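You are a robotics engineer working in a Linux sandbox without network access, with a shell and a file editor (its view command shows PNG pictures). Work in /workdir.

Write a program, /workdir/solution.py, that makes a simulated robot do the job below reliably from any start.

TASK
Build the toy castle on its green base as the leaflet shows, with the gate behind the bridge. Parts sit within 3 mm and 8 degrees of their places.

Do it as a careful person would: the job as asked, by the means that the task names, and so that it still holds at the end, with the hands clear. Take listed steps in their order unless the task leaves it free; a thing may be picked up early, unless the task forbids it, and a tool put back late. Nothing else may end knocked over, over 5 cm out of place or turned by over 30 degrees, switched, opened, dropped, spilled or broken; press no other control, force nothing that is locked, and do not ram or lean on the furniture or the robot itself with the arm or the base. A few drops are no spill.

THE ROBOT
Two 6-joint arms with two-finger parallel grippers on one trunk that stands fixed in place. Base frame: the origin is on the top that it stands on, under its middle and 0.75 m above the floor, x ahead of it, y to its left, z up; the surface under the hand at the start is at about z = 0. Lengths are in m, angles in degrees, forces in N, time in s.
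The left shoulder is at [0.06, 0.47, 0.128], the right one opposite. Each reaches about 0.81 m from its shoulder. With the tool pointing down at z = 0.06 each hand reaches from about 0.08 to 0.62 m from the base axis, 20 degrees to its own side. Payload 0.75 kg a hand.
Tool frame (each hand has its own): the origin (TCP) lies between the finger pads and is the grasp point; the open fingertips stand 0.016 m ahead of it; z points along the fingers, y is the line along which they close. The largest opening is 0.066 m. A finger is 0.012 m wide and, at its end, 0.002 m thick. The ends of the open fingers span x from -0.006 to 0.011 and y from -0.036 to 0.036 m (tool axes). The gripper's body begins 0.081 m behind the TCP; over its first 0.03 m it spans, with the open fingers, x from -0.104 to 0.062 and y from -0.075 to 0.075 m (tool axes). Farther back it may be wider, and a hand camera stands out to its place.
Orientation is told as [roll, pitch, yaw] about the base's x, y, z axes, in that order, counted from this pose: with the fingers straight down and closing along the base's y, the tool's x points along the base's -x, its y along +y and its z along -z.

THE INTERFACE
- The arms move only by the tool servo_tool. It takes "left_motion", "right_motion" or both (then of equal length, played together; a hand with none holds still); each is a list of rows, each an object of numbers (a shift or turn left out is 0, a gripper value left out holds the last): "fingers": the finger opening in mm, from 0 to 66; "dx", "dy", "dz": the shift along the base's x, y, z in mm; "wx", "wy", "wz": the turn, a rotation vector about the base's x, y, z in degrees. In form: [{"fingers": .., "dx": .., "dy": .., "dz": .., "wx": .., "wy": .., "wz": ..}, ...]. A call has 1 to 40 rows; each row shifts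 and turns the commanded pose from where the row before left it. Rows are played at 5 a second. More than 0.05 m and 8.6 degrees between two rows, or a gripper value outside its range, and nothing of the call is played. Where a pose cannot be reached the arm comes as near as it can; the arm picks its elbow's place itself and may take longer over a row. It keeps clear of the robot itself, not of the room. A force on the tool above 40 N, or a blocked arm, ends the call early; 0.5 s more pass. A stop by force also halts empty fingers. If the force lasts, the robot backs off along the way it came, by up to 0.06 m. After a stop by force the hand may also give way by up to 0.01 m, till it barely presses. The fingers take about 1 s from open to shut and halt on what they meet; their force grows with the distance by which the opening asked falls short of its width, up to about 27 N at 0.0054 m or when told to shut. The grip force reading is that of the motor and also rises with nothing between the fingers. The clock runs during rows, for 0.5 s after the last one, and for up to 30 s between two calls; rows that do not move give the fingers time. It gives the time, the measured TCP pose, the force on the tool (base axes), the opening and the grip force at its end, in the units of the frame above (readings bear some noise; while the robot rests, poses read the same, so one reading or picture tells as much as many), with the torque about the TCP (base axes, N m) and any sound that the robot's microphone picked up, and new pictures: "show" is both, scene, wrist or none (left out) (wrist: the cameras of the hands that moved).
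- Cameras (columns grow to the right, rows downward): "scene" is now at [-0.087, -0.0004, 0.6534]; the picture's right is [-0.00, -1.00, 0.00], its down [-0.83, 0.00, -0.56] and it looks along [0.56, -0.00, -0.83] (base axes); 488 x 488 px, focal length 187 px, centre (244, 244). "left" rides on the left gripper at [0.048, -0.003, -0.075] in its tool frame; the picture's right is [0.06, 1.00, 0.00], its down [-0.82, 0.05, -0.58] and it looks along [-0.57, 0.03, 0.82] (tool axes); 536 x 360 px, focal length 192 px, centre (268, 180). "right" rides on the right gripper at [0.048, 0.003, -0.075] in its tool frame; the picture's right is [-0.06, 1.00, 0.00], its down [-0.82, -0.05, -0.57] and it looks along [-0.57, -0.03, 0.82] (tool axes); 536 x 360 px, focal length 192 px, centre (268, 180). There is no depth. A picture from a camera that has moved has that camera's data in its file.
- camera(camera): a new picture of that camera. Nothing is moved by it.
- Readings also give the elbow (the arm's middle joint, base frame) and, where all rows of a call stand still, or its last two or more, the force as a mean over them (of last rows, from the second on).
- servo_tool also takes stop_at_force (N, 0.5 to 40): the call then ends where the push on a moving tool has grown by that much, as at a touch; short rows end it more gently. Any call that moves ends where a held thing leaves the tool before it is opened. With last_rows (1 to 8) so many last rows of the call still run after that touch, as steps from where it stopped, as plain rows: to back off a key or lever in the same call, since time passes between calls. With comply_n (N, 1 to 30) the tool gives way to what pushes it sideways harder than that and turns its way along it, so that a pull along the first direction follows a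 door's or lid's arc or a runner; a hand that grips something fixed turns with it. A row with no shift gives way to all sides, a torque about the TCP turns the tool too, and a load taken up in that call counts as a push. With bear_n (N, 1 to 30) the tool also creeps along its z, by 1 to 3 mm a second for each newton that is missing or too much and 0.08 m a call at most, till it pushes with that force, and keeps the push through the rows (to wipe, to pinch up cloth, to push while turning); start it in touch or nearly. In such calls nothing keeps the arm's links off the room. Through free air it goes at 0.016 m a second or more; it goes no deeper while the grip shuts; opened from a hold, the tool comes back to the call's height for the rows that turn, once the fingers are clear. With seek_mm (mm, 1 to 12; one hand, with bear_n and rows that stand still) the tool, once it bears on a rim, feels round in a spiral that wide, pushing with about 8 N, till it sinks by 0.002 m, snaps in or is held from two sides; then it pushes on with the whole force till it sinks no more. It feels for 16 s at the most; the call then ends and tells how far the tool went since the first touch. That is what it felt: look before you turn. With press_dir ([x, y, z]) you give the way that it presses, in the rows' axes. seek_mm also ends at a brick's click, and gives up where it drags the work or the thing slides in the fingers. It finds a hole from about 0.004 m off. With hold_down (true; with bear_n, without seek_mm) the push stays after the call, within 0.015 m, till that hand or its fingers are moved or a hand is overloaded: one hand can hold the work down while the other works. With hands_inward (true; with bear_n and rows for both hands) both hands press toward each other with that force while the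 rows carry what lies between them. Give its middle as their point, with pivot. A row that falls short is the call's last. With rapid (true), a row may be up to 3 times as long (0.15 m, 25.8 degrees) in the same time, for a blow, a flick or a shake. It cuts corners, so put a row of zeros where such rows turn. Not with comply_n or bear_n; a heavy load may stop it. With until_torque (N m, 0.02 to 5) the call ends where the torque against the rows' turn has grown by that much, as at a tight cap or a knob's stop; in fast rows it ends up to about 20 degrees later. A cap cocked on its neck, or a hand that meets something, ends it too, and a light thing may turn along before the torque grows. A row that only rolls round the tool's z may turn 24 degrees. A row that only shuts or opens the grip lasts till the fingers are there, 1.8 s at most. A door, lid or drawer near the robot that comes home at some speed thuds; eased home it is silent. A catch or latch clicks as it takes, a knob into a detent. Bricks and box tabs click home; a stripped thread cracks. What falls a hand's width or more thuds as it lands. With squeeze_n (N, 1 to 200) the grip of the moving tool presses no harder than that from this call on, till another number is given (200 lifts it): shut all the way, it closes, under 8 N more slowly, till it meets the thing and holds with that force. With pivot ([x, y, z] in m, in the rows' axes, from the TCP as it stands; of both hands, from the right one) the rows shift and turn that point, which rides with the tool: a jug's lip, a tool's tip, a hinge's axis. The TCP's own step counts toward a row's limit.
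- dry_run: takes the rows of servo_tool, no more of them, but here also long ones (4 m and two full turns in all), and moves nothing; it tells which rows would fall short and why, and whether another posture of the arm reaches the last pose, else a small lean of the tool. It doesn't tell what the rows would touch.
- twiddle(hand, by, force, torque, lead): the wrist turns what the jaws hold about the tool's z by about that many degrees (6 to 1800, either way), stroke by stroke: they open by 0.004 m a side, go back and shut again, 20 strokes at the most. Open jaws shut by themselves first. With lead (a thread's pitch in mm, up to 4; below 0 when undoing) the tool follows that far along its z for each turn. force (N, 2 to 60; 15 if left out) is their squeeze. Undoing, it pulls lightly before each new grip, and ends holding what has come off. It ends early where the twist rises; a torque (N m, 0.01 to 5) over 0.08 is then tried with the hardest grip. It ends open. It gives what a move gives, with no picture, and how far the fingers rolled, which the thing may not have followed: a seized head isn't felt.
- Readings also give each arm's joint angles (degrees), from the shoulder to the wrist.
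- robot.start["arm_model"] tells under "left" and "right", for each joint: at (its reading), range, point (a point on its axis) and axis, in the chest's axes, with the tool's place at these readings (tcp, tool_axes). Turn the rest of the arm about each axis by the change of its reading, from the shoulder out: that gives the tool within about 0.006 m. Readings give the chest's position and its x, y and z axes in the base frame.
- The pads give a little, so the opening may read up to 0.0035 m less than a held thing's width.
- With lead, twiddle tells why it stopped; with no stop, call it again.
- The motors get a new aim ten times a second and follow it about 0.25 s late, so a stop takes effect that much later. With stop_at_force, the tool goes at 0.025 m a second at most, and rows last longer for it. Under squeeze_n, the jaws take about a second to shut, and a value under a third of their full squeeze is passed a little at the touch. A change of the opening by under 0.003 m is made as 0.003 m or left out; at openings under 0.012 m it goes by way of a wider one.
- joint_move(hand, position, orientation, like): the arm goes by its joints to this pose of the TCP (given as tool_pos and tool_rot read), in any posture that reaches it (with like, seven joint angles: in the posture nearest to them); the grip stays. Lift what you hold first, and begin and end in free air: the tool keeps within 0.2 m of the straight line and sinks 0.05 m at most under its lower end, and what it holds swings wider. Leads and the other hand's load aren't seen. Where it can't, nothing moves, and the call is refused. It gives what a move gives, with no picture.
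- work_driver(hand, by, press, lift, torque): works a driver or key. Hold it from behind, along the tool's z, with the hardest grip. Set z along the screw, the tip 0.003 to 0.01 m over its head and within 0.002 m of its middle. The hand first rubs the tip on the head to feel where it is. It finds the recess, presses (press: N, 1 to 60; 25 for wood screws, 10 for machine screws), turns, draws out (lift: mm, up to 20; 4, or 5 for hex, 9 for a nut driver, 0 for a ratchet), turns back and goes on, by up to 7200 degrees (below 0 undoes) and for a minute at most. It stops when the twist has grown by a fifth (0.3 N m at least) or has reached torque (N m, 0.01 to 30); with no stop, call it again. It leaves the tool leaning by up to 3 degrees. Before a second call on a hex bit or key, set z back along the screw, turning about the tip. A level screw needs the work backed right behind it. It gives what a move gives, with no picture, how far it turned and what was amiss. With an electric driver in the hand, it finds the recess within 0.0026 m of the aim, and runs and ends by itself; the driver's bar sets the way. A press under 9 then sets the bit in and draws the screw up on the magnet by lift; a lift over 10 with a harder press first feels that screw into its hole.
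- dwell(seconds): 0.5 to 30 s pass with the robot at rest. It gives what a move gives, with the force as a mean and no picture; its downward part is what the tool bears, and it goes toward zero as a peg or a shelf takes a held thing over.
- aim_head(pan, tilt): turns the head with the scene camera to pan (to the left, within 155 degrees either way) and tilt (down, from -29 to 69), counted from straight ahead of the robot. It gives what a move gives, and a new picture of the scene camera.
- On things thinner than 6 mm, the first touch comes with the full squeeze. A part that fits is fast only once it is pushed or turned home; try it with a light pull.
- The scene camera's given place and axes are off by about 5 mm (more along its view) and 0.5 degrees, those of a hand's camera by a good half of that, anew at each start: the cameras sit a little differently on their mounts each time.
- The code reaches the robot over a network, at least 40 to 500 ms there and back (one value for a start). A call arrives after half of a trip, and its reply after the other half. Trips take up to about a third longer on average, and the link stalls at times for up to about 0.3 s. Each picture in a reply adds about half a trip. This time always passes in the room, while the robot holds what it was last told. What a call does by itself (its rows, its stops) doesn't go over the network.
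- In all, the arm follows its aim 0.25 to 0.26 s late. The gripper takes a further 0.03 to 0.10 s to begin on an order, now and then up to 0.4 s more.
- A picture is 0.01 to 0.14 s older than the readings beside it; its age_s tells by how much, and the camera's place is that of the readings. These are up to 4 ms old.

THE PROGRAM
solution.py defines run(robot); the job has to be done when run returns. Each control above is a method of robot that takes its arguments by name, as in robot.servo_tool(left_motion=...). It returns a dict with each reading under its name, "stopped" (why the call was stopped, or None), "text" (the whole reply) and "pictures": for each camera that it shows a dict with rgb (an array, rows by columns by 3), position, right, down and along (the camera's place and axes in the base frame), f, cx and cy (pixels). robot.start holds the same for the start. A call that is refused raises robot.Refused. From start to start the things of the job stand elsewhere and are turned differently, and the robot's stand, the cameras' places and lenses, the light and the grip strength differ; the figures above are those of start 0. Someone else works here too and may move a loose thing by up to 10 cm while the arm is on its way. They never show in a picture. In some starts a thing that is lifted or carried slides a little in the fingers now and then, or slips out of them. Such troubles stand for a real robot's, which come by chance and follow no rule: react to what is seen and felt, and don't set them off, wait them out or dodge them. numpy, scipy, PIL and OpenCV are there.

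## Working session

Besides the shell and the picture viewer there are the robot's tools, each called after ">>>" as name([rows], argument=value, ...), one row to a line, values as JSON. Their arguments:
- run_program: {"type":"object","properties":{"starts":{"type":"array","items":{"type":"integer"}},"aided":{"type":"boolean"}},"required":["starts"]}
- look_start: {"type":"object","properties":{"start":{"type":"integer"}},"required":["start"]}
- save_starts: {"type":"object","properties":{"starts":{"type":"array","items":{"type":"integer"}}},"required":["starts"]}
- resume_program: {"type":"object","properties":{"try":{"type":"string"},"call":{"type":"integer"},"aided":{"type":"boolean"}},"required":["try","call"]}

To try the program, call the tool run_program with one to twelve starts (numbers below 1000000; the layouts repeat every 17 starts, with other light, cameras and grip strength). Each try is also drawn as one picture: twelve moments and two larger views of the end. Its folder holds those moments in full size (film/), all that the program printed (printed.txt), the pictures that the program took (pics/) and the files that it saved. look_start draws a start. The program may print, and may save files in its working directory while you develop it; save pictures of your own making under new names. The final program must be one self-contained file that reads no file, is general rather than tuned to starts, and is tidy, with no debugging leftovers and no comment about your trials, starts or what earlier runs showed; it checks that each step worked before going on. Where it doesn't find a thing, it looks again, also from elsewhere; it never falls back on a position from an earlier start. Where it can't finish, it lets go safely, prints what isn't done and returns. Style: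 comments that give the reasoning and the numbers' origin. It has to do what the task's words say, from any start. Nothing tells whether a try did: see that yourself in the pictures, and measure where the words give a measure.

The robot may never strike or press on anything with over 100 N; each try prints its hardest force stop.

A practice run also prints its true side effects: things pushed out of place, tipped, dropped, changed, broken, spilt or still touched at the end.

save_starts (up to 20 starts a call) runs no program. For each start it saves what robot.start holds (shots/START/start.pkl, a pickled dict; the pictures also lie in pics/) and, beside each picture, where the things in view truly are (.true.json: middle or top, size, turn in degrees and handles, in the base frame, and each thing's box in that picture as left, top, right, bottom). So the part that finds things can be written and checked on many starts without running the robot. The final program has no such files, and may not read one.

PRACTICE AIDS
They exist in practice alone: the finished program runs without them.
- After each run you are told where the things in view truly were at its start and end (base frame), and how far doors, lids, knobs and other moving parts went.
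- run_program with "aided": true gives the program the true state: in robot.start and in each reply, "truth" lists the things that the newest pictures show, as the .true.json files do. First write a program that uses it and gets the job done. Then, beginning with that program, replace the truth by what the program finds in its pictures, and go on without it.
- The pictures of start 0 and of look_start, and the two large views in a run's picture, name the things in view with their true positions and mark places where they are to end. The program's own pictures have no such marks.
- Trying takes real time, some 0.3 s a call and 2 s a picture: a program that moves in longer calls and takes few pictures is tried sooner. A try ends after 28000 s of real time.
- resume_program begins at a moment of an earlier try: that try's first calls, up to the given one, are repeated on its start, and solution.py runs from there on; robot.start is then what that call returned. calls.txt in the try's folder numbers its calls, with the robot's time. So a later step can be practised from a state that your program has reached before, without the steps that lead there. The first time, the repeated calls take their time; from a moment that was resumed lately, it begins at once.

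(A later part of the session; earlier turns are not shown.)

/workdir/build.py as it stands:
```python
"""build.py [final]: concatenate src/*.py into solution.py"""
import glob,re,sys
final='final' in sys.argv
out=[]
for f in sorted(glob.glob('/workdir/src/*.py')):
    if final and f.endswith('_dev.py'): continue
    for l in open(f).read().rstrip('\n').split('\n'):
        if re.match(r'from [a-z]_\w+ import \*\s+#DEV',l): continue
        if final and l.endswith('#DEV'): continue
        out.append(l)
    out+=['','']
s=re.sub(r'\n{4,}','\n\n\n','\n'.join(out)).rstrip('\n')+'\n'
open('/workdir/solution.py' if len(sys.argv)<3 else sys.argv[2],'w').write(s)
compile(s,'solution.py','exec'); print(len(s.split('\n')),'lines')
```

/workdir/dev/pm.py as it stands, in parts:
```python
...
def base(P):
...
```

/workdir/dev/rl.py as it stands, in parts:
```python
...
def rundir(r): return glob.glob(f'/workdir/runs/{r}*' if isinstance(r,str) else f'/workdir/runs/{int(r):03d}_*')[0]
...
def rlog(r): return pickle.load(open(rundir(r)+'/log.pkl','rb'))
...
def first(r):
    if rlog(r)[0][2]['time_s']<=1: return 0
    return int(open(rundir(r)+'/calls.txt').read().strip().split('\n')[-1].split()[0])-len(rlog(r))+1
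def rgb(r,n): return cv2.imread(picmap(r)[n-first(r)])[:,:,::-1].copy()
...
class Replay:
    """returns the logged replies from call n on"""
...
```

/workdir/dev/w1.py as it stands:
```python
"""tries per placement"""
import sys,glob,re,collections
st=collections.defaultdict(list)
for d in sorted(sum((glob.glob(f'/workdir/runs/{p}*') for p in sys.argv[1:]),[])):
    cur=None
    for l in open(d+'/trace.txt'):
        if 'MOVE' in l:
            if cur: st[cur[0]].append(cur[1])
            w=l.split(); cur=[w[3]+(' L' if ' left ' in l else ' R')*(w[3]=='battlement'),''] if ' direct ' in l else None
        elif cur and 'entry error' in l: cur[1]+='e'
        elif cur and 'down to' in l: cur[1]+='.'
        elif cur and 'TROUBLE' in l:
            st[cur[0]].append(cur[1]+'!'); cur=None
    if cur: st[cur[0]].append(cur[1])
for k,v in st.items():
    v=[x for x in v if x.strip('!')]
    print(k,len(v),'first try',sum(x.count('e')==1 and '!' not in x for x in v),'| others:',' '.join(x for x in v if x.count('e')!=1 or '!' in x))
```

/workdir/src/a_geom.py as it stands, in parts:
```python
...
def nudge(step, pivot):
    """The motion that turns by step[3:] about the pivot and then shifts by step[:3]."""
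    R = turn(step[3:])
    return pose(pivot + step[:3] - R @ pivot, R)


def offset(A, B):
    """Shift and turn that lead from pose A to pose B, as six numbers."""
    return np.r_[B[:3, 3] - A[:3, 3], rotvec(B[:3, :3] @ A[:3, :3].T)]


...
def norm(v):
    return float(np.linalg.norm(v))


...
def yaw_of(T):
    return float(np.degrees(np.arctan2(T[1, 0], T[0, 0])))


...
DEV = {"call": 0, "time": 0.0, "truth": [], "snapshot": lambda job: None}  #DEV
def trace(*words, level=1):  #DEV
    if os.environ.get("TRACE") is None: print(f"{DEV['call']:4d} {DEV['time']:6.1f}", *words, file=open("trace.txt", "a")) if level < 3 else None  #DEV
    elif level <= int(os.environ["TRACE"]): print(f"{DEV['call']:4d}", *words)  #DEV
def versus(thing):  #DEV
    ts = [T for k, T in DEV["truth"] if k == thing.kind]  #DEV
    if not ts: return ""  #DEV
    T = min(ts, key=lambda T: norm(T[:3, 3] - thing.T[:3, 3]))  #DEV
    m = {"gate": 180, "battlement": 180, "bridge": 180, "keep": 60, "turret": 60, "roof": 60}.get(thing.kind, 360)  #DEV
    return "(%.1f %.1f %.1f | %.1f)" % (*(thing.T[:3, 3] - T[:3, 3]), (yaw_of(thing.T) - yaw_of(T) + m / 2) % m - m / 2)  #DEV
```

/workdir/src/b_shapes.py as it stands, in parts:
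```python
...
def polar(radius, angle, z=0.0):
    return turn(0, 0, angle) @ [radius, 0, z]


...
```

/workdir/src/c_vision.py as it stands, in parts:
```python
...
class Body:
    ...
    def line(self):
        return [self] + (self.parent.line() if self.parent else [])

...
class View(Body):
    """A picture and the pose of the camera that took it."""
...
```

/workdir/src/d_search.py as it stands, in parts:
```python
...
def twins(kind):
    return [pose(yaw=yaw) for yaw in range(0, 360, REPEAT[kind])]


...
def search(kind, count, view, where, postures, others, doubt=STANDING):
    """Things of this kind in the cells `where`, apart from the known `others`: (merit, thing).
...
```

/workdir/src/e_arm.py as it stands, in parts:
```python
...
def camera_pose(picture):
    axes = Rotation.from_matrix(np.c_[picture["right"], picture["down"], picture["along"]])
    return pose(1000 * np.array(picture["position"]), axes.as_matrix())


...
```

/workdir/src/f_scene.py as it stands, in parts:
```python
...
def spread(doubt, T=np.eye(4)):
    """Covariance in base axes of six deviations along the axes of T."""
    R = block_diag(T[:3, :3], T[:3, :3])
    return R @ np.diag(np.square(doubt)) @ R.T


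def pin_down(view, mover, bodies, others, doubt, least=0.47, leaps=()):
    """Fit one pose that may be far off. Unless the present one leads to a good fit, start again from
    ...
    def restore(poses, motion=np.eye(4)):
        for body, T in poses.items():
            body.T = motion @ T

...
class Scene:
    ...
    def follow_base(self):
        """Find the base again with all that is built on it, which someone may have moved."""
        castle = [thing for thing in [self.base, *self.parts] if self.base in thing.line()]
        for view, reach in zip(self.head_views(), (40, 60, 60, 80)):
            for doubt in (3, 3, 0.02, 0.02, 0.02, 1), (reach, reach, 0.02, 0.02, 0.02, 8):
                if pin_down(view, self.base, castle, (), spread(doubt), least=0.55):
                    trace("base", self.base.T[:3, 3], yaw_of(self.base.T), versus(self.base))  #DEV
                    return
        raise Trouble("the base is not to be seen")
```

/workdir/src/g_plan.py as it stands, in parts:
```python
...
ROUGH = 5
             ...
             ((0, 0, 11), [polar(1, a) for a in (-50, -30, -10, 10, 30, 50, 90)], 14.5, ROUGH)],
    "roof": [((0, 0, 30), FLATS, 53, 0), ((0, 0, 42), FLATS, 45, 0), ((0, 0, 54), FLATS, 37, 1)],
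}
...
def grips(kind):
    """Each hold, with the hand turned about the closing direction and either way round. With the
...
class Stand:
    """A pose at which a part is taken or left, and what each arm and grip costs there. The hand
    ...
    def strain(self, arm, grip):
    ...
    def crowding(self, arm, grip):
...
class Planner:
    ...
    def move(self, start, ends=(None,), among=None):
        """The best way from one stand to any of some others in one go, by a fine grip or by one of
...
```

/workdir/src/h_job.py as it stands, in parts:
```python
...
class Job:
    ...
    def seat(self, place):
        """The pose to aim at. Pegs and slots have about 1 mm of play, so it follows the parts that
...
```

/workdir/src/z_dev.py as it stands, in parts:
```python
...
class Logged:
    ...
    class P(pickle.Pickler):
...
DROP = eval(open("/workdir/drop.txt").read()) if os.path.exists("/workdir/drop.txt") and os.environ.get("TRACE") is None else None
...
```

View /workdir/tmp/a.png

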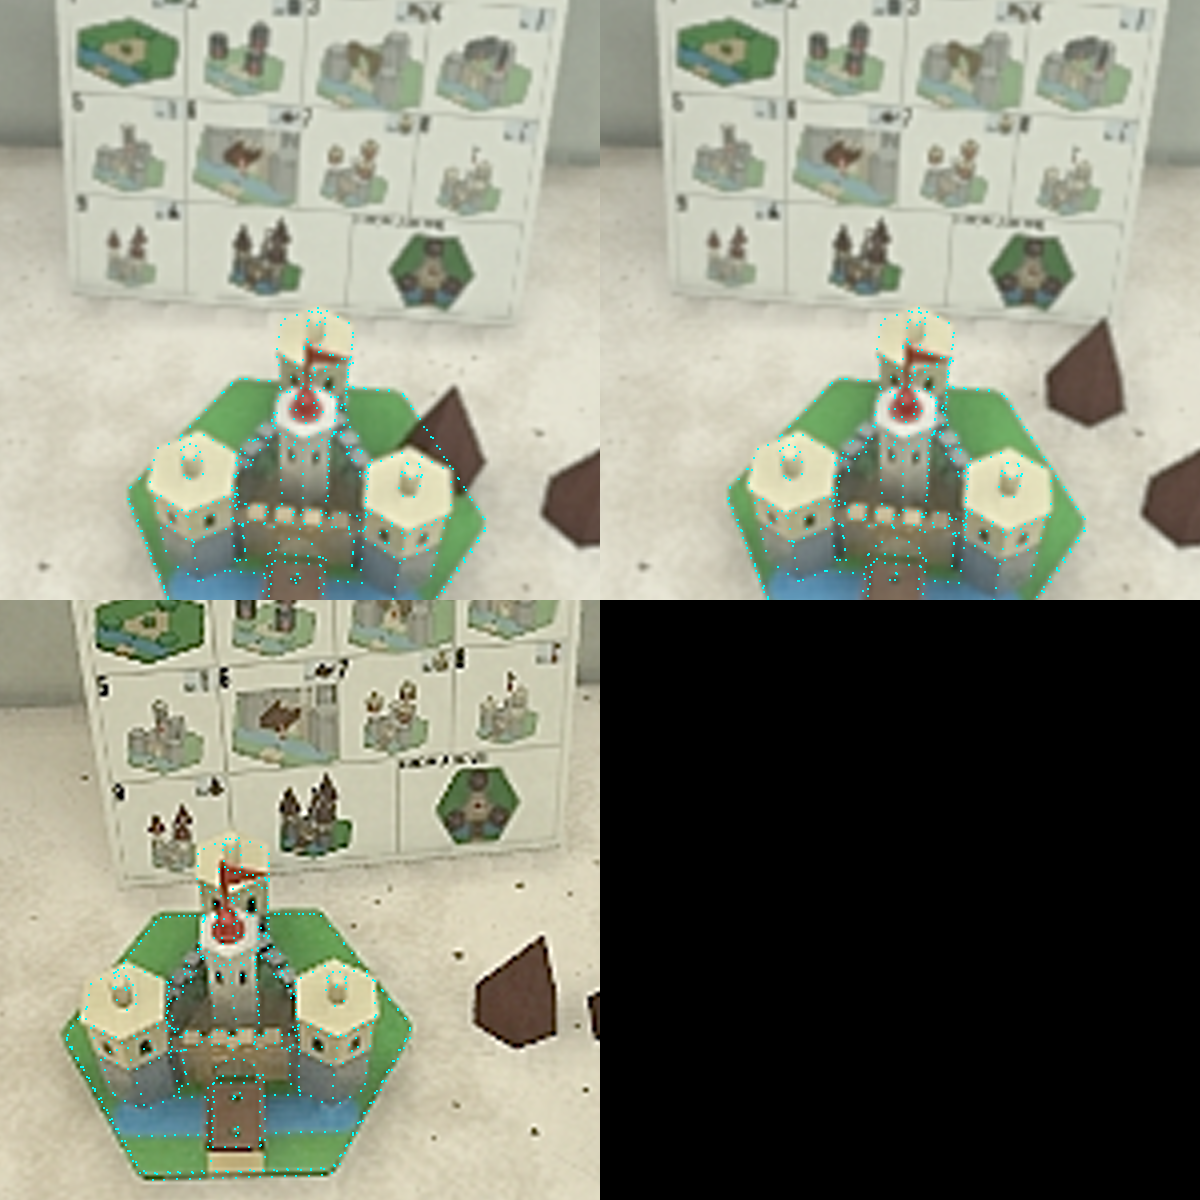

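```bash
cd /workdir/dev && cat > x_head2.py <<'EOF'
from off import *
from rl import *
import off
os.environ['TRACE']='0'
def test(r,snap,c):
    job=off.restore(rundir(r)+f'/snaps/{snap:04d}.pkl',Replay(r,snap)); S=job.scene
    pic={**rlog(r)[c-first(r)][2]['pictures']['scene'],'rgb':rgb(r,c)}
    view=View(pic,camera_pose(pic)); castle=[t for t in [S.base,*S.parts] if S.base in t.line()]; T0={b:b.T for b in castle}
    rng=np.random.default_rng(1); out=[]
    for z in (0.02,4):
        for b in castle: b.T=T0[b]
        out.append('z%g: %.2f'%(z,pin_down(view,S.base,castle,(),spread((3,3,z,.02,.02,1)),0.1)))
        qs=[]; ws=[]
        for k in range(8):
            m=nudge(np.r_[polar(rng.uniform(25,100),rng.uniform(0,360)),0,0,rng.normal(0,8)],T0[S.base][:3,3])
            for b in castle: b.T=m@T0[b]
            qs.append(pin_down(view,S.base,castle,(),spread((3,3,z,.02,.02,1)),0.1))
            for b in castle: b.T=m@T0[b]
            q=pin_down(view,S.base,castle,(),spread((40,40,z,.02,.02,8)),0.1); ws.append('%.2f/%.0f'%(q,norm(offset(T0[S.base],S.base.T))))
        out.append('false '+' '.join('%.2f'%q for q in qs)+' wide '+' '.join(ws)+'\n')
    print(r,c,*out)
test('031_start23',660,691); test('031_start23',660,692); test('030_start26',int(sorted(f for f in os.listdir(rundir('030_start26')+'/snaps') if int(f[:4])<460)[-1][:4]),460)
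EOF
timeout 550 python x_head2.py
```

```text
031_start23 691 z0.02: 0.57 false 0.23 0.22 0.18 0.31 0.25 0.25 0.23 0.26 wide 0.57/3 0.57/3 0.56/3 0.57/3 0.57/3 0.60/3 0.57/3 0.57/3
 z4: 0.61 false 0.20 0.23 0.50 0.23 0.20 0.27 0.24 0.24 wide 0.61/9 0.62/8 0.62/10 0.61/7 0.62/9 0.62/10 0.61/7 0.63/12

031_start23 692 z0.02: 0.59 false 0.25 0.22 0.22 0.29 0.19 0.24 0.24 0.20 wide 0.60/6 0.59/6 0.61/6 0.60/6 0.60/6 0.59/6 0.60/6 0.58/6
 z4: 0.65 false 0.23 0.25 0.37 0.21 0.21 0.24 0.26 0.20 wide 0.66/11 0.61/11 0.64/12 0.63/9 0.63/10 0.65/12 0.64/12 0.65/12

030_start26 460 z0.02: 0.58 false 0.24 0.23 0.25 0.36 0.22 0.26 0.30 0.24 wide 0.57/4 0.57/4 0.57/4 0.57/4 0.57/4 0.57/4 0.57/4 0.57/4
 z4: 0.75 false 0.27 0.32 0.77 0.27 0.24 0.27 0.30 0.24 wide 0.77/18 0.77/18 0.76/18 0.78/18 0.78/18 0.76/17 0.77/18 0.76/17
```

```bash
cd /workdir && python - <<'EOF'
p='/workdir/src/f_scene.py'; s=open(p).read()
s=s.replace('''            for doubt in (3, 3, 0.02, 0.02, 0.02, 1), (reach, reach, 0.02, 0.02, 0.02, 8):
                if pin_down(view, self.base, castle, (), spread(doubt), least=0.55):
                    trace("base", self.base.T[:3, 3], yaw_of(self.base.T), versus(self.base))  #DEV
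                    return
''','''            if pin_down(view, self.base, castle, (), spread((reach, reach, 0.02, 0.02, 0.02, 8))):
                trace("base", self.base.T[:3, 3], yaw_of(self.base.T), versus(self.base))  #DEV
                return
''')
open(p,'w').write(s)
EOF
python build.py; cat dev/tr.sh; for r in 030_start26 030_start27; do grep -B12 -A3 "TROUBLE" runs/$r/trace.txt | grep -v "settle\|tint" | sed 's/ towe:[^ ]*//g; s/ turr:[^ ]*//g; s/ batt:[^ ]*//g; s/ gate:[^ ]*//g; s/ brid:[^ ]*//g;  s/moved \[[^]]*\]//' | cut -c1-170; done
```

```text
2326 lines
#!/bin/bash
# short trace: tr.sh RUN
grep -E "MOVE|SLID|TROUBLE|DROP|FORGET|STUDY|ADOPT|recheck|closed|sits|barred|END|Error|found.*lean [1-9]" /workdir/runs/$1*/trace.txt | cut -c1-${2:-190}
 431  769.6  is at 0 [-0.09  1.08  0.84  0.23  0.13 -0.32]
 435  775.5  look left  base:0.90/525(7.2 -0.3 0.1 | -0.4) keep:0.73/337 flag:0.67/153(7.1 1.1 -0.1 | 0.6)
 435  775.5   sits flag [ 0.42  0.71 -0.15  0.08  0.09  1.  ] (7.1 1.1 -0.1 | 0.6) (7.2 -0.3 0.1 | -0.4)
 441  786.4 MOVE roof lean 0>0 start pitch [30.  0.] w 37 right direct cost 1.9 from [ 331.68 -335.95   -0.  ] to [287.58  88.8  118.78] pitch [29.99  0.12] grip cost 1
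 446  796.3  look right  keep:0.47/80 flag:0.81/50 roof:0.69/254 roof:0.71/530
 448  799.3  look right  base:0.71/80(7.1 -0.8 0.1 | -0.5) keep:0.73/124 flag:0.78/56 roof:0.70/239 roof:0.66/543
 450  803.5  grasp error [ 0.53  0.58  0.17  0.03  0.06 -0.1 ] (8.8 -3.6 -0.0 | -0.1)
 451  806.3  closed 36.0 37 15.8
 452  808.5 TROUBLE stopped in row 5 (right hand): the held thing left the tool; the commanded pose is now the measured one 
 455  812.1   FORGET roof [ 334.24 -336.32   31.29]
 460  821.3 base [323.22  11.8    0.15] -2.6582412242054474 (4.2 -2.2 0.1 | -0.7)
 464  829.1  look right  base:0.89/296(4.3 -2.3 0.1 | -0.6) keep:0.74/224 flag:0.82/156 roof:0.25/75
 425  822.8  is at 0 [-0.63 -0.23  1.51 -0.38 -0.01 -2.09]
 429  829.4  look left  base:0.81/535(0.7 1.1 0.0 | -0.2) keep:0.69/275 flag:0.80/151(1.4 0.5 -0.1 | -5.2) roof:0.78/110
 429  829.4   sits flag [-0.36 -0.27 -0.03  0.07  0.01 -2.04] (1.4 0.5 -0.1 | -5.2) (0.7 1.1 0.0 | -0.2)
 435  840.8 MOVE roof lean 0>0 start pitch [30.01  0.  ] w 37 right direct cost 1.9 from [ 318.4 -335.    -0. ] to [263.26  91.87 118.73] pitch [29.95  0.04] grip cost 1
 440  851.7  look right  keep:0.55/100 flag:0.73/49 roof:0.62/167 roof:0.72/533
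 443  855.8  look right  keep:0.69/147 flag:0.81/52 roof:0.66/235 roof:0.81/876
 445  860.4  grasp error [-0.47  0.18  0.72  0.01 -0.02 -0.08] (-0.8 -2.5 -0.0 | -0.4)
 446  863.2  closed 36.5 37 16.1
 449  874.5 TROUBLE stopped in row 27 (right hand): the held thing left the tool; the commanded pose is now the measured one 
 452  878.5   FORGET roof [274.57  33.47 236.79]
 457  889.0 base [299.4   14.88   0.03] -3.2617576857705712 (-1.6 -0.1 0.0 | -0.3)
 461  898.3  look right  base:0.81/606(-1.4 0.0 0.0 | -0.2) keep:0.73/136 flag:0.58/46
--
 654 1422.7  entry error [-0.04 -0.07  0.6   0.04 -0.18 -0.18] aside [0. 0. 0.]
 655 1424.5  down to 0 left [-0.85 -0.6  -0.66 -0.15  0.11  0.1 ]
 656 1424.5  look right  base:0.63/309(0.1 0.6 0.0 | 0.7) roof:1.00/96 roof*:0.61/565(-1.4 -1.7 -0.4 | -0.1)
 656 1424.5  is at 0 [ 0.64  0.31  0.55  0.03 -0.5  -0.07]
 660 1430.4  look right  base:0.92/479(-0.4 0.8 0.0 | 0.2) roof:0.58/212 roof:0.73/502(0.0 -1.2 -0.0 | 0.2)
 663 1435.4 MOVE roof lean 0>0 start pitch [29.99  0.01] w 37 right direct cost 1.9 from [ 450.13 -463.84   -0.01] to [261.39  91.09 118.74] pitch [29.93  0.04] grip cost
 668 1446.5  look right  roof:0.10/538 roof:0.76/175
 668 1446.5  look right  roof:0.76/175
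 668 1446.5   FORGET roof [ 450.13 -463.84   -0.01]
 668 1446.5 TROUBLE the roof is not where the fingers are to shut 
 675 1458.8 base [299.42  15.15   0.03] -3.2724368662668364 (-1.6 0.1 0.0 | -0.3)
 678 1464.6  look right  base:0.90/295(-1.3 0.2 0.0 | 0.1) keep:0.70/322 flag:0.78/152 roof:0.89/81 roof:0.82/352
 684 1476.9  look left  base:0.79/301(-1.3 0.4 0.0 | 0.2) keep:0.75/230 flag:0.78/190 roof:0.85/77
```

```bash
cd /workdir && python - <<'EOF'
import glob,re,collections
C=collections.defaultdict(list)
for f in sorted(glob.glob('runs/0[1-3]*/trace.txt')):
    n=int(f[5:8])
    if n<15: continue
    L=open(f).read().split('\n'); idx=[k for k,l in enumerate(L) if ' MOVE ' in l]+[len(L)]
    for a,b in zip(idx,idx[1:]):
        l=L[a]; kind=l.split()[3]; seg='\n'.join(L[a:b])
        if 'TEST DROP' in seg or ' closed ' not in seg: continue
        m=re.search(r'lean (\d+)>(\d+) start pitch \[ *(-?[\d.]+).* w ([\d.]+) (\w+)',l)
        if not m or m[1]!='0': continue
        lost='left the tool' in seg
        sq=re.search(r'closed [\d.]+ [\d.]+ ([\d.]+)',seg)
        if kind=='roof': C[(kind,m[4],round(float(m[3])/7.5)*7.5,round(float(sq[1])/4)*4)].append((lost,f[5:-10]))
        else: C[(kind,)].append((lost,f[5:-10]))
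for k,v in sorted(C.items()): print(k,len(v),[r for l,r in v if l])
EOF
```

```text
('battlement',) 83 []
('bridge',) 23 []
('flag',) 26 []
('gate',) 32 []
('keep',) 23 []
('roof', '37', 30.0, 4) 2 ['026_start20']
('roof', '37', 30.0, 8) 9 ['023_start19', '026_start19']
('roof', '37', 30.0, 12) 1 []
('roof', '37', 30.0, 16) 5 ['030_start26', '030_start27']
('roof', '37', 30.0, 20) 9 ['020_start11', '020_start11', '020_start11', '020_start11', '020_start11']
('roof', '45', 15.0, 4) 2 []
('roof', '45', 15.0, 8) 3 []
('roof', '45', 15.0, 12) 2 []
('roof', '45', 15.0, 16) 4 []
('roof', '45', 15.0, 20) 1 []
('roof', '45', 22.5, 4) 1 []
('roof', '45', 22.5, 8) 12 ['023_start20', '026_start20']
('roof', '45', 22.5, 12) 1 []
('roof', '45', 22.5, 16) 9 []
('roof', '45', 22.5, 20) 4 []
('roof', '45', 30.0, 4) 1 []
('roof', '45', 30.0, 8) 2 []
('roof', '45', 30.0, 16) 5 []
('roof', '45', 30.0, 20) 1 []
('roof', '53', 15.0, 20) 1 []
('tower',) 80 ['019_start15', '020_start11']
('turret',) 72 []
```

```bash
cd /workdir/dev && cat > x_roof.py <<'EOF'
from off import *
from rl import *
import off
os.environ['TRACE']='0'
for r in sys.argv[1:]:
    c=[int(l.split()[0]) for l in open(rundir(r)+'/trace.txt') if 'MOVE roof' in l][0]
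    snap=sorted(f for f in os.listdir(rundir(r)+'/snaps') if int(f[:4])<=c)[-1]
    job=off.restore(rundir(r)+'/snaps/'+snap,Replay(r,int(snap[:4]))); S=job.scene; P=job.planner
    place=[p for p in job.places if not p.part][0]
    roofs=[p for p in S.parts if p.kind=='roof']
    ends=[Stand(S,roofs[0],job.seat(place)@tw,place.entries[0]+20) for tw in twins('roof')]
    print(r,'base',S.base.T[:2,3])
    for w in (37,45,53):
        among={g for g in grips('roof') if g.width==w and g.cost<ROUGH}
        ws=[]
        for part in roofs:
            m=P.move(Stand(S,part,part.T),ends,among)
            if m.cost<np.inf:
                T=m.goal@m.grip.T; e=[e for e in ends if np.allclose(e.T,m.goal)][0]
                ws.append(f"{m.cost:.1f} {m.arm.side[0]} pitch {np.degrees(np.arcsin(-T[2,0])):.0f} yaw {yaw_of(-T):.0f} crowd {e.crowding(m.arm,m.grip):.1f} strain {e.strain(m.arm,m.grip):.1f}")
            else: ws.append('inf')
        print('  ',w,' | '.join(ws))
EOF
timeout 550 python x_roof.py 030_start21 030_start23 030_start24 030_start25 030_start26 030_start27; ls x_*
```

```text
030_start21 base [312.26  15.77]
   37 1.8 r pitch 30 yaw 58 crowd 0.0 strain 0.4 | 1.8 r pitch 30 yaw 58 crowd 0.0 strain 0.4 | 1.8 r pitch 30 yaw 58 crowd 0.0 strain 0.4
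   45 1.7 r pitch 22 yaw 58 crowd 0.6 strain 0.9 | 1.7 r pitch 22 yaw 58 crowd 0.6 strain 0.9 | 1.7 r pitch 22 yaw 58 crowd 0.6 strain 0.9
   53 13.1 r pitch 60 yaw 58 crowd 1.4 strain 7.2 | 11.9 r pitch 60 yaw 58 crowd 1.4 strain 7.2 | 12.3 r pitch 60 yaw 58 crowd 1.4 strain 7.2
030_start23 base [340.73   7.23]
   37 2.3 r pitch 30 yaw 60 crowd 0.0 strain 0.9 | 2.3 r pitch 30 yaw 60 crowd 0.0 strain 0.9 | 2.3 r pitch 30 yaw 60 crowd 0.0 strain 0.9
   45 2.2 r pitch 30 yaw 60 crowd 1.2 strain 0.7 | 2.2 r pitch 30 yaw 60 crowd 1.2 strain 0.7 | 2.2 r pitch 30 yaw 60 crowd 1.2 strain 0.7
   53 3.4 r pitch 30 yaw 60 crowd 2.4 strain 0.5 | 3.3 r pitch 30 yaw 60 crowd 2.4 strain 0.5 | 3.4 r pitch 30 yaw 60 crowd 2.4 strain 0.5
030_start24 base [355.11  11.7 ]
   37 2.0 r pitch 30 yaw 58 crowd 0.0 strain 0.5 | 1.9 r pitch 30 yaw 58 crowd 0.0 strain 0.5 | 1.9 r pitch 30 yaw 58 crowd 0.0 strain 0.5
   45 2.0 r pitch 30 yaw 58 crowd 1.1 strain 0.4 | 1.9 r pitch 30 yaw 58 crowd 1.1 strain 0.4 | 1.9 r pitch 30 yaw 58 crowd 1.1 strain 0.4
   53 8.4 r pitch 60 yaw -2 crowd 0.3 strain 4.5 | 17.4 r pitch -37 yaw -122 crowd 2.4 strain 9.1 | 8.5 r pitch 60 yaw -2 crowd 0.3 strain 4.5
030_start25 base [305.48  16.77]
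   37 1.8 r pitch 30 yaw 62 crowd 0.0 strain 0.4 | 1.9 r pitch 30 yaw 62 crowd 0.0 strain 0.4 | 1.8 r pitch 30 yaw 62 crowd 0.0 strain 0.4
   45 1.5 r pitch 22 yaw 62 crowd 0.5 strain 0.8 | 1.6 r pitch 22 yaw 62 crowd 0.5 strain 0.8 | 1.6 r pitch 22 yaw 62 crowd 0.5 strain 0.8
   53 inf | inf | inf
030_start26 base [326.2   13.67]
   37 1.9 r pitch 30 yaw 58 crowd 0.0 strain 0.5 | 2.0 r pitch 30 yaw 58 crowd 0.0 strain 0.5 | 1.9 r pitch 30 yaw 58 crowd 0.0 strain 0.5
   45 2.2 r pitch 30 yaw 58 crowd 1.3 strain 0.4 | 2.2 r pitch 30 yaw 58 crowd 1.3 strain 0.4 | 2.1 r pitch 30 yaw 58 crowd 1.3 strain 0.4
   53 12.4 r pitch 60 yaw 58 crowd 1.4 strain 6.9 | 12.5 r pitch 60 yaw 58 crowd 1.4 strain 6.9 | 16.0 r pitch 60 yaw 58 crowd 1.4 strain 6.9
030_start27 base [301.72  16.14]
   37 1.9 r pitch 30 yaw 57 crowd 0.0 strain 0.5 | 2.0 r pitch 30 yaw 57 crowd 0.0 strain 0.5 | 1.9 r pitch 30 yaw 57 crowd 0.0 strain 0.5
   45 2.1 r pitch 30 yaw 57 crowd 1.3 strain 0.4 | 2.2 r pitch 30 yaw 57 crowd 1.3 strain 0.4 | 2.1 r pitch 30 yaw 57 crowd 1.3 strain 0.4
   53 10.8 r pitch 60 yaw 57 crowd 1.4 strain 6.0 | 11.2 r pitch 60 yaw 57 crowd 1.4 strain 6.0 | 13.4 r pitch 60 yaw 57 crowd 1.4 strain 6.0
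x_conf.py
x_conf2.py
x_flag.py
x_flag2.py
x_flag3.py
x_head.py
x_head2.py
x_insp.py
x_push.py
x_roof.py
x_wall.py
```

```bash
cd /workdir && sed -i 's/((0, 0, 54), FLATS, 37, 1)\]/((0, 0, 54), FLATS, 37, 3)]/' src/g_plan.py && python build.py
cat > dev/chk.py <<'EOF'
"""check a 'truly, at the end' line from stdin or a run's last truth: worst offsets"""
import sys,re,numpy as np
def check(line):
    T=re.findall(r'([a-z ]+) middle \[([^\]]*)\], turned (-?[\d.]+)',line); T=[(n.strip().split()[-1],1000*np.array(eval(p)),float(y)) for n,p,y in T]
    b=[t for t in T if t[0]=='base'][0]; R=lambda a:np.array([[np.cos(np.radians(a)),-np.sin(np.radians(a))],[np.sin(np.radians(a)),np.cos(np.radians(a))]])
    by=b[2]+90; P=lambda r,a:R(a)@[r,0]; out=[]
    for n,p,y in T:
        l=R(-by)@(p[:2]-b[1][:2]); y-=by
        if n=='tower': l=l-R(y)@[3.5,1.5]; opts=[(P(85,a),47,a+150,360) for a in (0,120,240)]
        elif n=='turret': opts=[(P(85,a),108.5,90,60) for a in (0,120,240)]
        elif n=='roof': opts=[(P(85,a),168.5,0,60) for a in (0,120,240)]
        elif n=='gate': opts=[(P(42.5,180),41,90,180)]
        elif n=='battlement': opts=[(P(42.5,a),41,a+90,180) for a in (60,300)]
        elif n=='keep': opts=[(P(0,0),82,90,60)]
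        elif n=='bridge': opts=[(P(80,180),20.7,90,180)]
        elif n=='flag': l=l-R(y)@[9.5,0]; opts=[(P(0,0),175,-90,360)]
        else: continue
        c,z,yy,m=min(opts,key=lambda o:np.linalg.norm(o[0]-l))
        out.append((n,np.hypot(np.linalg.norm(c-l),p[2]-z),abs((y-yy+m/2)%m-m/2)))
    d=max(out,key=lambda o:o[1]); a=max(out,key=lambda o:o[2])
    return f"{len(out)} parts; worst {d[1]:.1f} mm ({d[0]}), {a[2]:.0f} deg ({a[0]})"
if __name__=='__main__':
    for line in sys.stdin:
        if 'middle' in line: print(check(line))
EOF
ls runs/031_start23 runs/031_start23/film | head -30
```

```text
2326 lines
runs/031_start23:
calls.txt
film
film.png
log.pkl
pics
printed.txt
snaps
solution.py
trace.txt

runs/031_start23/film:
00_0s.png
01_46s.png
02_83s.png
03_142s.png
04_201s.png
05_318s.png
06_444s.png
07_654s.png
08_767s.png
09_949s.png
10_1103s.png
11_1287s.png
```

>>> run_program(starts=[23,29,30,31], aided=true)

```text
start 23: the program ran to its end; ended at 987 s after 609 calls; force stops 0; side effects: none; picture: runs/032_start23/film.png
truly, at the start (base frame, m): castle base middle [0.355, 0.015, 0.013], turned -91.0 degrees; grey tower middle [0.174, 0.18, 0.035], turned -97.0 degrees; cream turret middle [0.349, 0.231, 0.035], turned -94.0 degrees; brown roof middle [0.335, -0.21, 0.05], turned -61.0 degrees; grey tower middle [0.245, 0.281, 0.035], turned 40.0 degrees; cream turret middle [0.357, 0.337, 0.035], turned -104.0 degrees; brown roof middle [0.354, -0.333, 0.05], turned -69.0 degrees; grey tower middle [0.25, 0.4, 0.035], turned 171.0 degrees; cream turret middle [0.355, 0.44, 0.035], turned -93.0 degrees; brown roof middle [0.307, -0.47, 0.05], turned -74.0 degrees; beige gate middle [0.161, -0.185, 0.029], turned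 -71.0 degrees; grey battlement middle [0.099, -0.241, 0.029], turned -102.0 degrees; grey battlement middle [0.165, -0.337, 0.029], turned -102.0 degrees; white keep middle [0.444, 0.218, 0.07], turned -104.0 degrees; red flag middle [0.451, 0.316, 0.035], turned -86.0 degrees; brown bridge middle [0.452, -0.196, 0.009], turned -85.0 degrees
truly, at the end (base frame, m): castle base middle [0.353, 0.018, 0.013], turned -91.0 degrees; grey tower middle [0.313, 0.089, 0.047], turned -91.0 degrees; cream turret middle [0.31, -0.054, 0.109], turned -150.0 degrees; brown roof middle [0.437, 0.018, 0.169], turned -120.0 degrees; grey tower middle [0.312, -0.052, 0.047], turned 30.0 degrees; cream turret middle [0.311, 0.093, 0.109], turned -91.0 degrees; brown roof middle [0.312, 0.092, 0.169], turned -120.0 degrees; grey tower middle [0.434, 0.018, 0.047], turned 149.0 degrees; cream turret middle [0.438, 0.018, 0.109], turned -91.0 degrees; brown roof middle [0.309, -0.054, 0.169], turned -121.0 degrees; beige gate middle [0.311, 0.019, 0.041], turned -91.0 degrees; grey battlement middle [0.374, -0.018, 0.041], turned -151.0 degrees; grey battlement middle [0.375, 0.055, 0.041], turned -30.0 degrees; white keep middle [0.353, 0.018, 0.082], turned -91.0 degrees; red flag middle [0.353, 0.009, 0.175], turned -90.0 degrees; brown bridge middle [0.273, 0.019, 0.021], turned -91.0 degrees
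The castle is built.

start 29: the program ran to its end; ended at 952 s after 596 calls; force stops 0; side effects: none; picture: runs/032_start29/film.png
truly, at the start (base frame, m): castle base middle [0.312, 0.013, 0.013], turned -92.0 degrees; grey tower middle [0.233, 0.216, 0.035], turned -94.0 degrees; cream turret middle [0.346, 0.221, 0.035], turned -101.0 degrees; brown roof middle [0.306, -0.212, 0.05], turned -49.0 degrees; grey tower middle [0.13, 0.295, 0.035], turned 12.0 degrees; cream turret middle [0.353, 0.309, 0.035], turned -113.0 degrees; brown roof middle [0.447, -0.33, 0.05], turned -38.0 degrees; grey tower middle [0.251, 0.32, 0.035], turned -178.0 degrees; cream turret middle [0.47, 0.382, 0.035], turned -53.0 degrees; brown roof middle [0.366, -0.452, 0.05], turned -34.0 degrees; beige gate middle [0.108, -0.109, 0.029], turned -126.0 degrees; grey battlement middle [0.173, -0.215, 0.029], turned -116.0 degrees; grey battlement middle [0.233, -0.421, 0.029], turned -58.0 degrees; white keep middle [0.46, 0.204, 0.07], turned -94.0 degrees; red flag middle [0.489, 0.278, 0.035], turned -98.0 degrees; brown bridge middle [0.414, -0.21, 0.009], turned -111.0 degrees
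truly, at the end (base frame, m): castle base middle [0.312, 0.013, 0.013], turned -92.0 degrees; grey tower middle [0.274, 0.085, 0.047], turned -92.0 degrees; cream turret middle [0.268, -0.059, 0.109], turned -152.0 degrees; brown roof middle [0.397, 0.01, 0.169], turned -122.0 degrees; grey tower middle [0.269, -0.056, 0.047], turned 28.0 degrees; cream turret middle [0.397, 0.011, 0.109], turned -92.0 degrees; brown roof middle [0.268, -0.058, 0.169], turned -62.0 degrees; grey tower middle [0.393, 0.011, 0.047], turned 148.0 degrees; cream turret middle [0.272, 0.088, 0.109], turned 148.0 degrees; brown roof middle [0.272, 0.088, 0.169], turned -62.0 degrees; beige gate middle [0.27, 0.015, 0.041], turned -92.0 degrees; grey battlement middle [0.332, -0.025, 0.041], turned -152.0 degrees; grey battlement middle [0.334, 0.049, 0.041], turned -32.0 degrees; white keep middle [0.312, 0.012, 0.082], turned -152.0 degrees; red flag middle [0.312, 0.003, 0.175], turned -91.0 degrees; brown bridge middle [0.231, 0.015, 0.021], turned 88.0 degrees
Trouble: the tower is not where the fingers are to shut.
The castle is built.

start 30: the program ran to its end; ended at 1144 s after 633 calls; force stops 0; side effects: none; picture: runs/032_start30/film.png
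truly, at the start (base frame, m): castle base middle [0.363, 0.015, 0.013], turned -89.0 degrees; grey tower middle [0.177, 0.192, 0.035], turned -85.0 degrees; cream turret middle [0.283, 0.212, 0.035], turned -95.0 degrees; brown roof middle [0.35, -0.204, 0.05], turned -77.0 degrees; grey tower middle [0.144, 0.306, 0.035], turned -5.0 degrees; cream turret middle [0.301, 0.334, 0.035], turned -92.0 degrees; brown roof middle [0.333, -0.328, 0.05], turned -74.0 degrees; grey tower middle [0.207, 0.436, 0.035], turned 143.0 degrees; brown roof middle [0.305, -0.458, 0.05], turned -64.0 degrees; beige gate middle [0.169, -0.144, 0.029], turned -117.0 degrees; grey battlement middle [0.119, -0.296, 0.029], turned -73.0 degrees; grey battlement middle [0.176, -0.345, 0.029], turned -89.0 degrees; white keep middle [0.479, 0.222, 0.07], turned -117.0 degrees; red flag middle [0.375, 0.274, 0.035], turned -98.0 degrees; brown bridge middle [0.472, -0.208, 0.009], turned -101.0 degrees; leaflet middle [0.623, -0.01, 0.133], turned -91.0 degrees
truly, at the end (base frame, m): castle base middle [0.363, 0.015, 0.013], turned -89.0 degrees; grey tower middle [0.321, 0.084, 0.047], turned -90.0 degrees; cream turret middle [0.319, 0.087, 0.109], turned -30.0 degrees; brown roof middle [0.449, 0.015, 0.169], turned -179.0 degrees; grey tower middle [0.444, 0.016, 0.047], turned 151.0 degrees; cream turret middle [0.322, -0.06, 0.109], turned 31.0 degrees; brown roof middle [0.319, 0.086, 0.169], turned 61.0 degrees; grey tower middle [0.324, -0.056, 0.047], turned 31.0 degrees; cream turret middle [0.448, 0.016, 0.109], turned -148.0 degrees; brown roof middle [0.322, -0.06, 0.169], turned -119.0 degrees; beige gate middle [0.32, 0.014, 0.041], turned -89.0 degrees; grey battlement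 middle [0.385, -0.022, 0.041], turned -149.0 degrees; grey battlement middle [0.383, 0.051, 0.041], turned -29.0 degrees; white keep middle [0.364, 0.014, 0.082], turned -149.0 degrees; red flag middle [0.364, 0.005, 0.175], turned -88.0 degrees; brown bridge middle [0.283, 0.013, 0.021], turned -88.0 degrees
Trouble: the battlement has slid too far in the fingers.
The castle is built.

start 31: the program ran to its end; ended at 1029 s after 571 calls; force stops 0; side effects: none; picture: runs/032_start31/film.png
truly, at the start (base frame, m): castle base middle [0.352, 0.008, 0.013], turned -91.0 degrees; grey tower middle [0.144, 0.133, 0.035], turned -65.0 degrees; cream turret middle [0.273, 0.213, 0.035], turned -109.0 degrees; brown roof middle [0.323, -0.22, 0.05], turned -60.0 degrees; grey tower middle [0.14, 0.247, 0.035], turned 49.0 degrees; cream turret middle [0.332, 0.313, 0.035], turned -64.0 degrees; brown roof middle [0.323, -0.332, 0.05], turned -60.0 degrees; grey tower middle [0.139, 0.34, 0.035], turned 147.0 degrees; cream turret middle [0.247, 0.45, 0.035], turned -86.0 degrees; brown roof middle [0.314, -0.453, 0.05], turned -40.0 degrees; beige gate middle [0.161, -0.155, 0.029], turned -93.0 degrees; grey battlement middle [0.097, -0.224, 0.029], turned -111.0 degrees; grey battlement middle [0.205, -0.458, 0.029], turned -56.0 degrees; white keep middle [0.465, 0.217, 0.07], turned -106.0 degrees; red flag middle [0.474, 0.305, 0.035], turned -70.0 degrees; brown bridge middle [0.459, -0.195, 0.009], turned -90.0 degrees
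truly, at the end (base frame, m): castle base middle [0.353, 0.008, 0.013], turned -92.0 degrees; grey tower middle [0.311, -0.062, 0.047], turned 28.0 degrees; cream turret middle [0.437, 0.004, 0.109], turned 88.0 degrees; brown roof middle [0.313, 0.081, 0.169], turned -122.0 degrees; grey tower middle [0.434, 0.005, 0.047], turned 148.0 degrees; cream turret middle [0.309, -0.064, 0.109], turned -152.0 degrees; brown roof middle [0.437, 0.004, 0.169], turned -121.0 degrees; grey tower middle [0.314, 0.079, 0.047], turned -92.0 degrees; cream turret middle [0.313, 0.082, 0.109], turned -32.0 degrees; brown roof middle [0.309, -0.064, 0.169], turned 118.0 degrees; beige gate middle [0.31, 0.009, 0.041], turned -92.0 degrees; grey battlement middle [0.373, -0.03, 0.041], turned -152.0 degrees; grey battlement middle [0.376, 0.043, 0.041], turned -32.0 degrees; white keep middle [0.353, 0.008, 0.082], turned -152.0 degrees; red flag middle [0.352, 0.0, 0.175], turned -91.0 degrees; brown bridge middle [0.272, 0.011, 0.021], turned -92.0 degrees
The castle is built.
```

```bash
cd /workdir && f() { grep -v "settle\|tint" | sed 's/ towe:[^ ]*//g; s/ turr:[^ ]*//g; s/ roof:[^ ]*//g; s/ gate:[^ ]*//g; s/ brid:[^ ]*//g;  s/moved \[[^]]*\]//' | cut -c1-200; }; grep -B22 -A14 "TROUBLE" runs/032_start30/trace.txt | f; echo; grep -B14 "TROUBLE" runs/030_start23/trace.txt | f; python dev/w1.py 032
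```

```text
 264  505.5  look left  batt:0.83/680
 264  505.5  grasp error [-0.32  0.95 -0.54  0.08  0.02 -0.08] (-0.2 10.6 -0.0 | -1.0)
 265  509.0  closed 11.2 11.8 15.8
 269  516.5  look left  base:0.98/469(3.9 8.8 0.0 | -0.6) keep:0.81/128 batt:0.86/329 batt*:0.93/495(5.0 8.2 -0.2 | -0.8)
 269  516.5  hover error [ -4.23   0.13 -23.06  -0.19  -0.25   0.15]
 271  519.3  look left  base:0.94/572(3.8 9.0 0.0 | -0.5) keep:0.83/280 batt:0.82/293 batt*:0.90/491(4.2 8.8 -0.7 | -0.4)
 271  519.3  hover error [-1.69 -1.26 -1.54  0.11 -0.09 -0.16]
 273  523.5  entry error [ 0.63  0.26  0.5   0.04 -0.04  0.05] aside [0. 0. 0.]
 274  525.6  down to 54.8 left [-0.71  0.83 -4.13  0.43  0.42  0.11]
 275  525.6   SLID battlement [-2.27  1.34  0.15  1.72  2.77 -0.02]
 275  525.6  look left  base:0.93/614(3.8 9.0 0.0 | -0.5) keep:0.78/210 batt:0.86/282 batt*:0.78/517(3.5 9.4 2.0 | -0.7)
 275  525.6  is at 54.8 [-1.07 -0.07  4.22  1.17  2.39 -0.32]
 276  528.5  down to 54.8 left [-0.98  1.13 -6.63  0.58  0.43  0.43]
 277  528.5  look left  base:0.95/580(3.9 9.2 0.0 | -0.5) keep:0.88/162 batt:0.85/311 batt*:0.82/489(3.6 9.2 0.5 | -0.9)
 277  528.5  is at 54.8 [ 0.92 -1.43  6.73  0.16  0.66 -0.5 ]
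 279  531.2  look left  base:0.98/411(3.9 9.1 0.0 | -0.5) keep:0.83/132 batt:0.82/301 batt*:0.84/479(3.9 9.1 0.2 | -0.6)
 279  531.2  hover error [-0.12  0.4  -8.4  -0.39 -0.83  0.13]
 279  531.2 TROUBLE the battlement has slid too far in the fingers 
 282  534.6  look left  base:0.96/415(4.1 9.1 0.0 | -0.5) keep:0.88/213 batt:0.83/298 batt*:0.84/481(4.0 8.8 0.7 | -0.6)
 286  545.3  look left  base:0.50/73(4.0 9.1 0.0 | -0.4) batt*:0.90/506(2.9 9.6 -1.4 | -0.5)
 286  545.3  hover error [  0.14   1.39 -12.59  -0.45   0.86  -0.53]
 289  549.8  look left  base:0.87/282(4.8 9.5 -0.0 | 0.4) batt*:0.93/506(2.1 9.2 -1.3 | -0.2)
 289  549.8  hover error [-0.07  0.82 -0.67 -0.43 -0.3   0.21]
 293  557.3  entry error [ 0.05 -0.53 -0.24 -0.09 -0.05  0.09] aside [0. 0. 0.]
 294  559.2  down to 0 left [ 0.34 -0.79 -0.31 -0.11 -0.03  0.07]

 276  449.6   SLID battlement [-1.79  1.15  0.01  1.25  2.87  0.24]
 276  449.6  look left  base:0.95/608(-13.2 -7.7 0.0 | 0.7) keep:0.81/118 batt:0.88/291 batt*:0.87/426(-13.9 -7.8 2.6 | 0.4)
 276  449.6  is at 54.8 [-2.24  2.15  3.88  1.51  3.27  0.09]
 277  452.5  down to 54.8 left [-2.49  1.35 -5.77  0.71  0.26 -0.14]
 278  452.5  look left  base:0.95/569(-13.3 -7.6 0.0 | 0.7) batt:0.91/295 batt*:0.87/476(-13.1 -7.8 0.7 | 0.5)
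 278  452.5  is at 54.8 [1.56 0.21 5.96 0.62 1.07 0.32]
 280  455.0  look left  base:0.94/529(-13.2 -7.7 0.0 | 0.7) batt:0.89/293 batt*:0.88/468(-13.0 -7.5 0.6 | 0.5)
 280  455.0  hover error [-0.58 -2.56 -6.82 -0.58 -0.2  -0.35]
 284  460.6  look left  base:0.95/546(-13.3 -7.6 0.0 | 0.8) batt:0.89/280 batt*:0.86/462(-13.0 -8.5 -0.1 | 0.1)
 284  460.6  hover error [-0.62 -0.4   0.88 -0.31  0.03  0.01]
 284  460.6 TROUBLE the battlement has slid too far in the fingers 
tower 12 first try 11 | others: e..e.
gate 4 first try 3 | others: e.e..
battlement R 4 first try 3 | others: e..e..
battlement L 5 first try 4 | others: e..!
keep 4 first try 4 | others: 
bridge 4 first try 4 | others: 
turret 12 first try 12 | others: 
flag 4 first try 4 | others: 
roof 12 first try 12 | others: 
```

```bash
cd /workdir && cat build.py && python build.py final tmp/final.py && awk 'length>120{print FILENAME":"FNR": "length}' tmp/final.py | wc -l && awk 'length>120{print FNR": "$0}' tmp/final.py; python -m pyflakes tmp/final.py 2>&1 | head
```

```text
"""build.py [final]: concatenate src/*.py into solution.py"""
import glob,re,sys
final='final' in sys.argv
out=[]
for f in sorted(glob.glob('/workdir/src/*.py')):
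    if final and f.endswith('_dev.py'): continue
    for l in open(f).read().rstrip('\n').split('\n'):
        if re.match(r'from [a-z]_\w+ import \*\s+#DEV',l): continue
        if final and l.endswith('#DEV'): continue
        out.append(l)
    out+=['','']
s=re.sub(r'\n{4,}','\n\n\n','\n'.join(out)).rstrip('\n')+'\n'
open('/workdir/solution.py' if len(sys.argv)<3 else sys.argv[2],'w').write(s)
compile(s,'solution.py','exec'); print(len(s.split('\n')),'lines')
2175 lines
15
471:         ids = np.flatnonzero(np.where(shape.soft, left ^ right, left | right) & self.index(pixels)[2] & (local[:, 2] > 15))
515:             self.maps[spread] = np.array([cv2.GaussianBlur(layer, (0, 0), 0.3 * spread) for layer in layers], np.float16)
538:             self.maps[kind] = (1 / (1 + ((((self.maps["tints"] - middle) / spread) ** 2).sum(2) / 2.5) ** 2)).astype(np.float16)
674:     local = (points - pivot).astype(np.float32) @ turns.transpose(0, 2, 1).astype(np.float32) + shifts[:, None].astype(np.float32)
778:             values, row, column, usable = view.edge_values(points + (SPOTS[good] @ view.T[:3, :3])[:, None], normals, blur)
1281:             fit = Fit([view], things, {arm: arm.pose_doubt(), **{t: self.doubt(t) for t in things}}, others, (4, 2.5, 2))
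1371:             found = search("leaflet", 1, view, cells((415, 640), (-220, 220)), upright("leaflet"), [self.base] * bool(self.base))
1567:             yield [Stand(self.scene, part, T, easy=True) for T in poses if min(map(Body(T, part.shape).gap, others)) > 20]
1576:                 for move, stand in sorted(((self.move(start, [s], suited), s) for s in stands), key=lambda m: m[0].cost):
1658:             yield [raised(arm, T, rng.uniform(100, 400)) + rng.normal(0, 3 * JOINT_STEPS) for T in (arm.T, middle, goal)]
1669:             path = np.vstack([np.linspace(a, b, int(np.abs((b - a) / JOINT_STEPS).max()) + 2)[1:] for a, b in zip(qs, qs[1:])])
1763:         return [(arm, hand_pose(arm, x, y, 235, heading, pitch)) for arm in self.arms for x, y, heading, pitch in VIEWPOINTS]
1803:                 more = [view for _, view, _ in self.tour(self.viewpoints_round(part.middle())[:3], {part: spread(LYING)})]
1820:             far = [(arm, nudge(self.chance.normal(0, (20, 20, 5, 0, 0, 12)), T[:3, 3]) @ T) for arm, T in self.viewpoints()]
1889:             slots = [min((carry(tower, polar(29, a)) for a in (-30, 30)), key=lambda p: norm(p - T[:3, 3])) for tower in under]
python3.13: No module named pyflakes
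```

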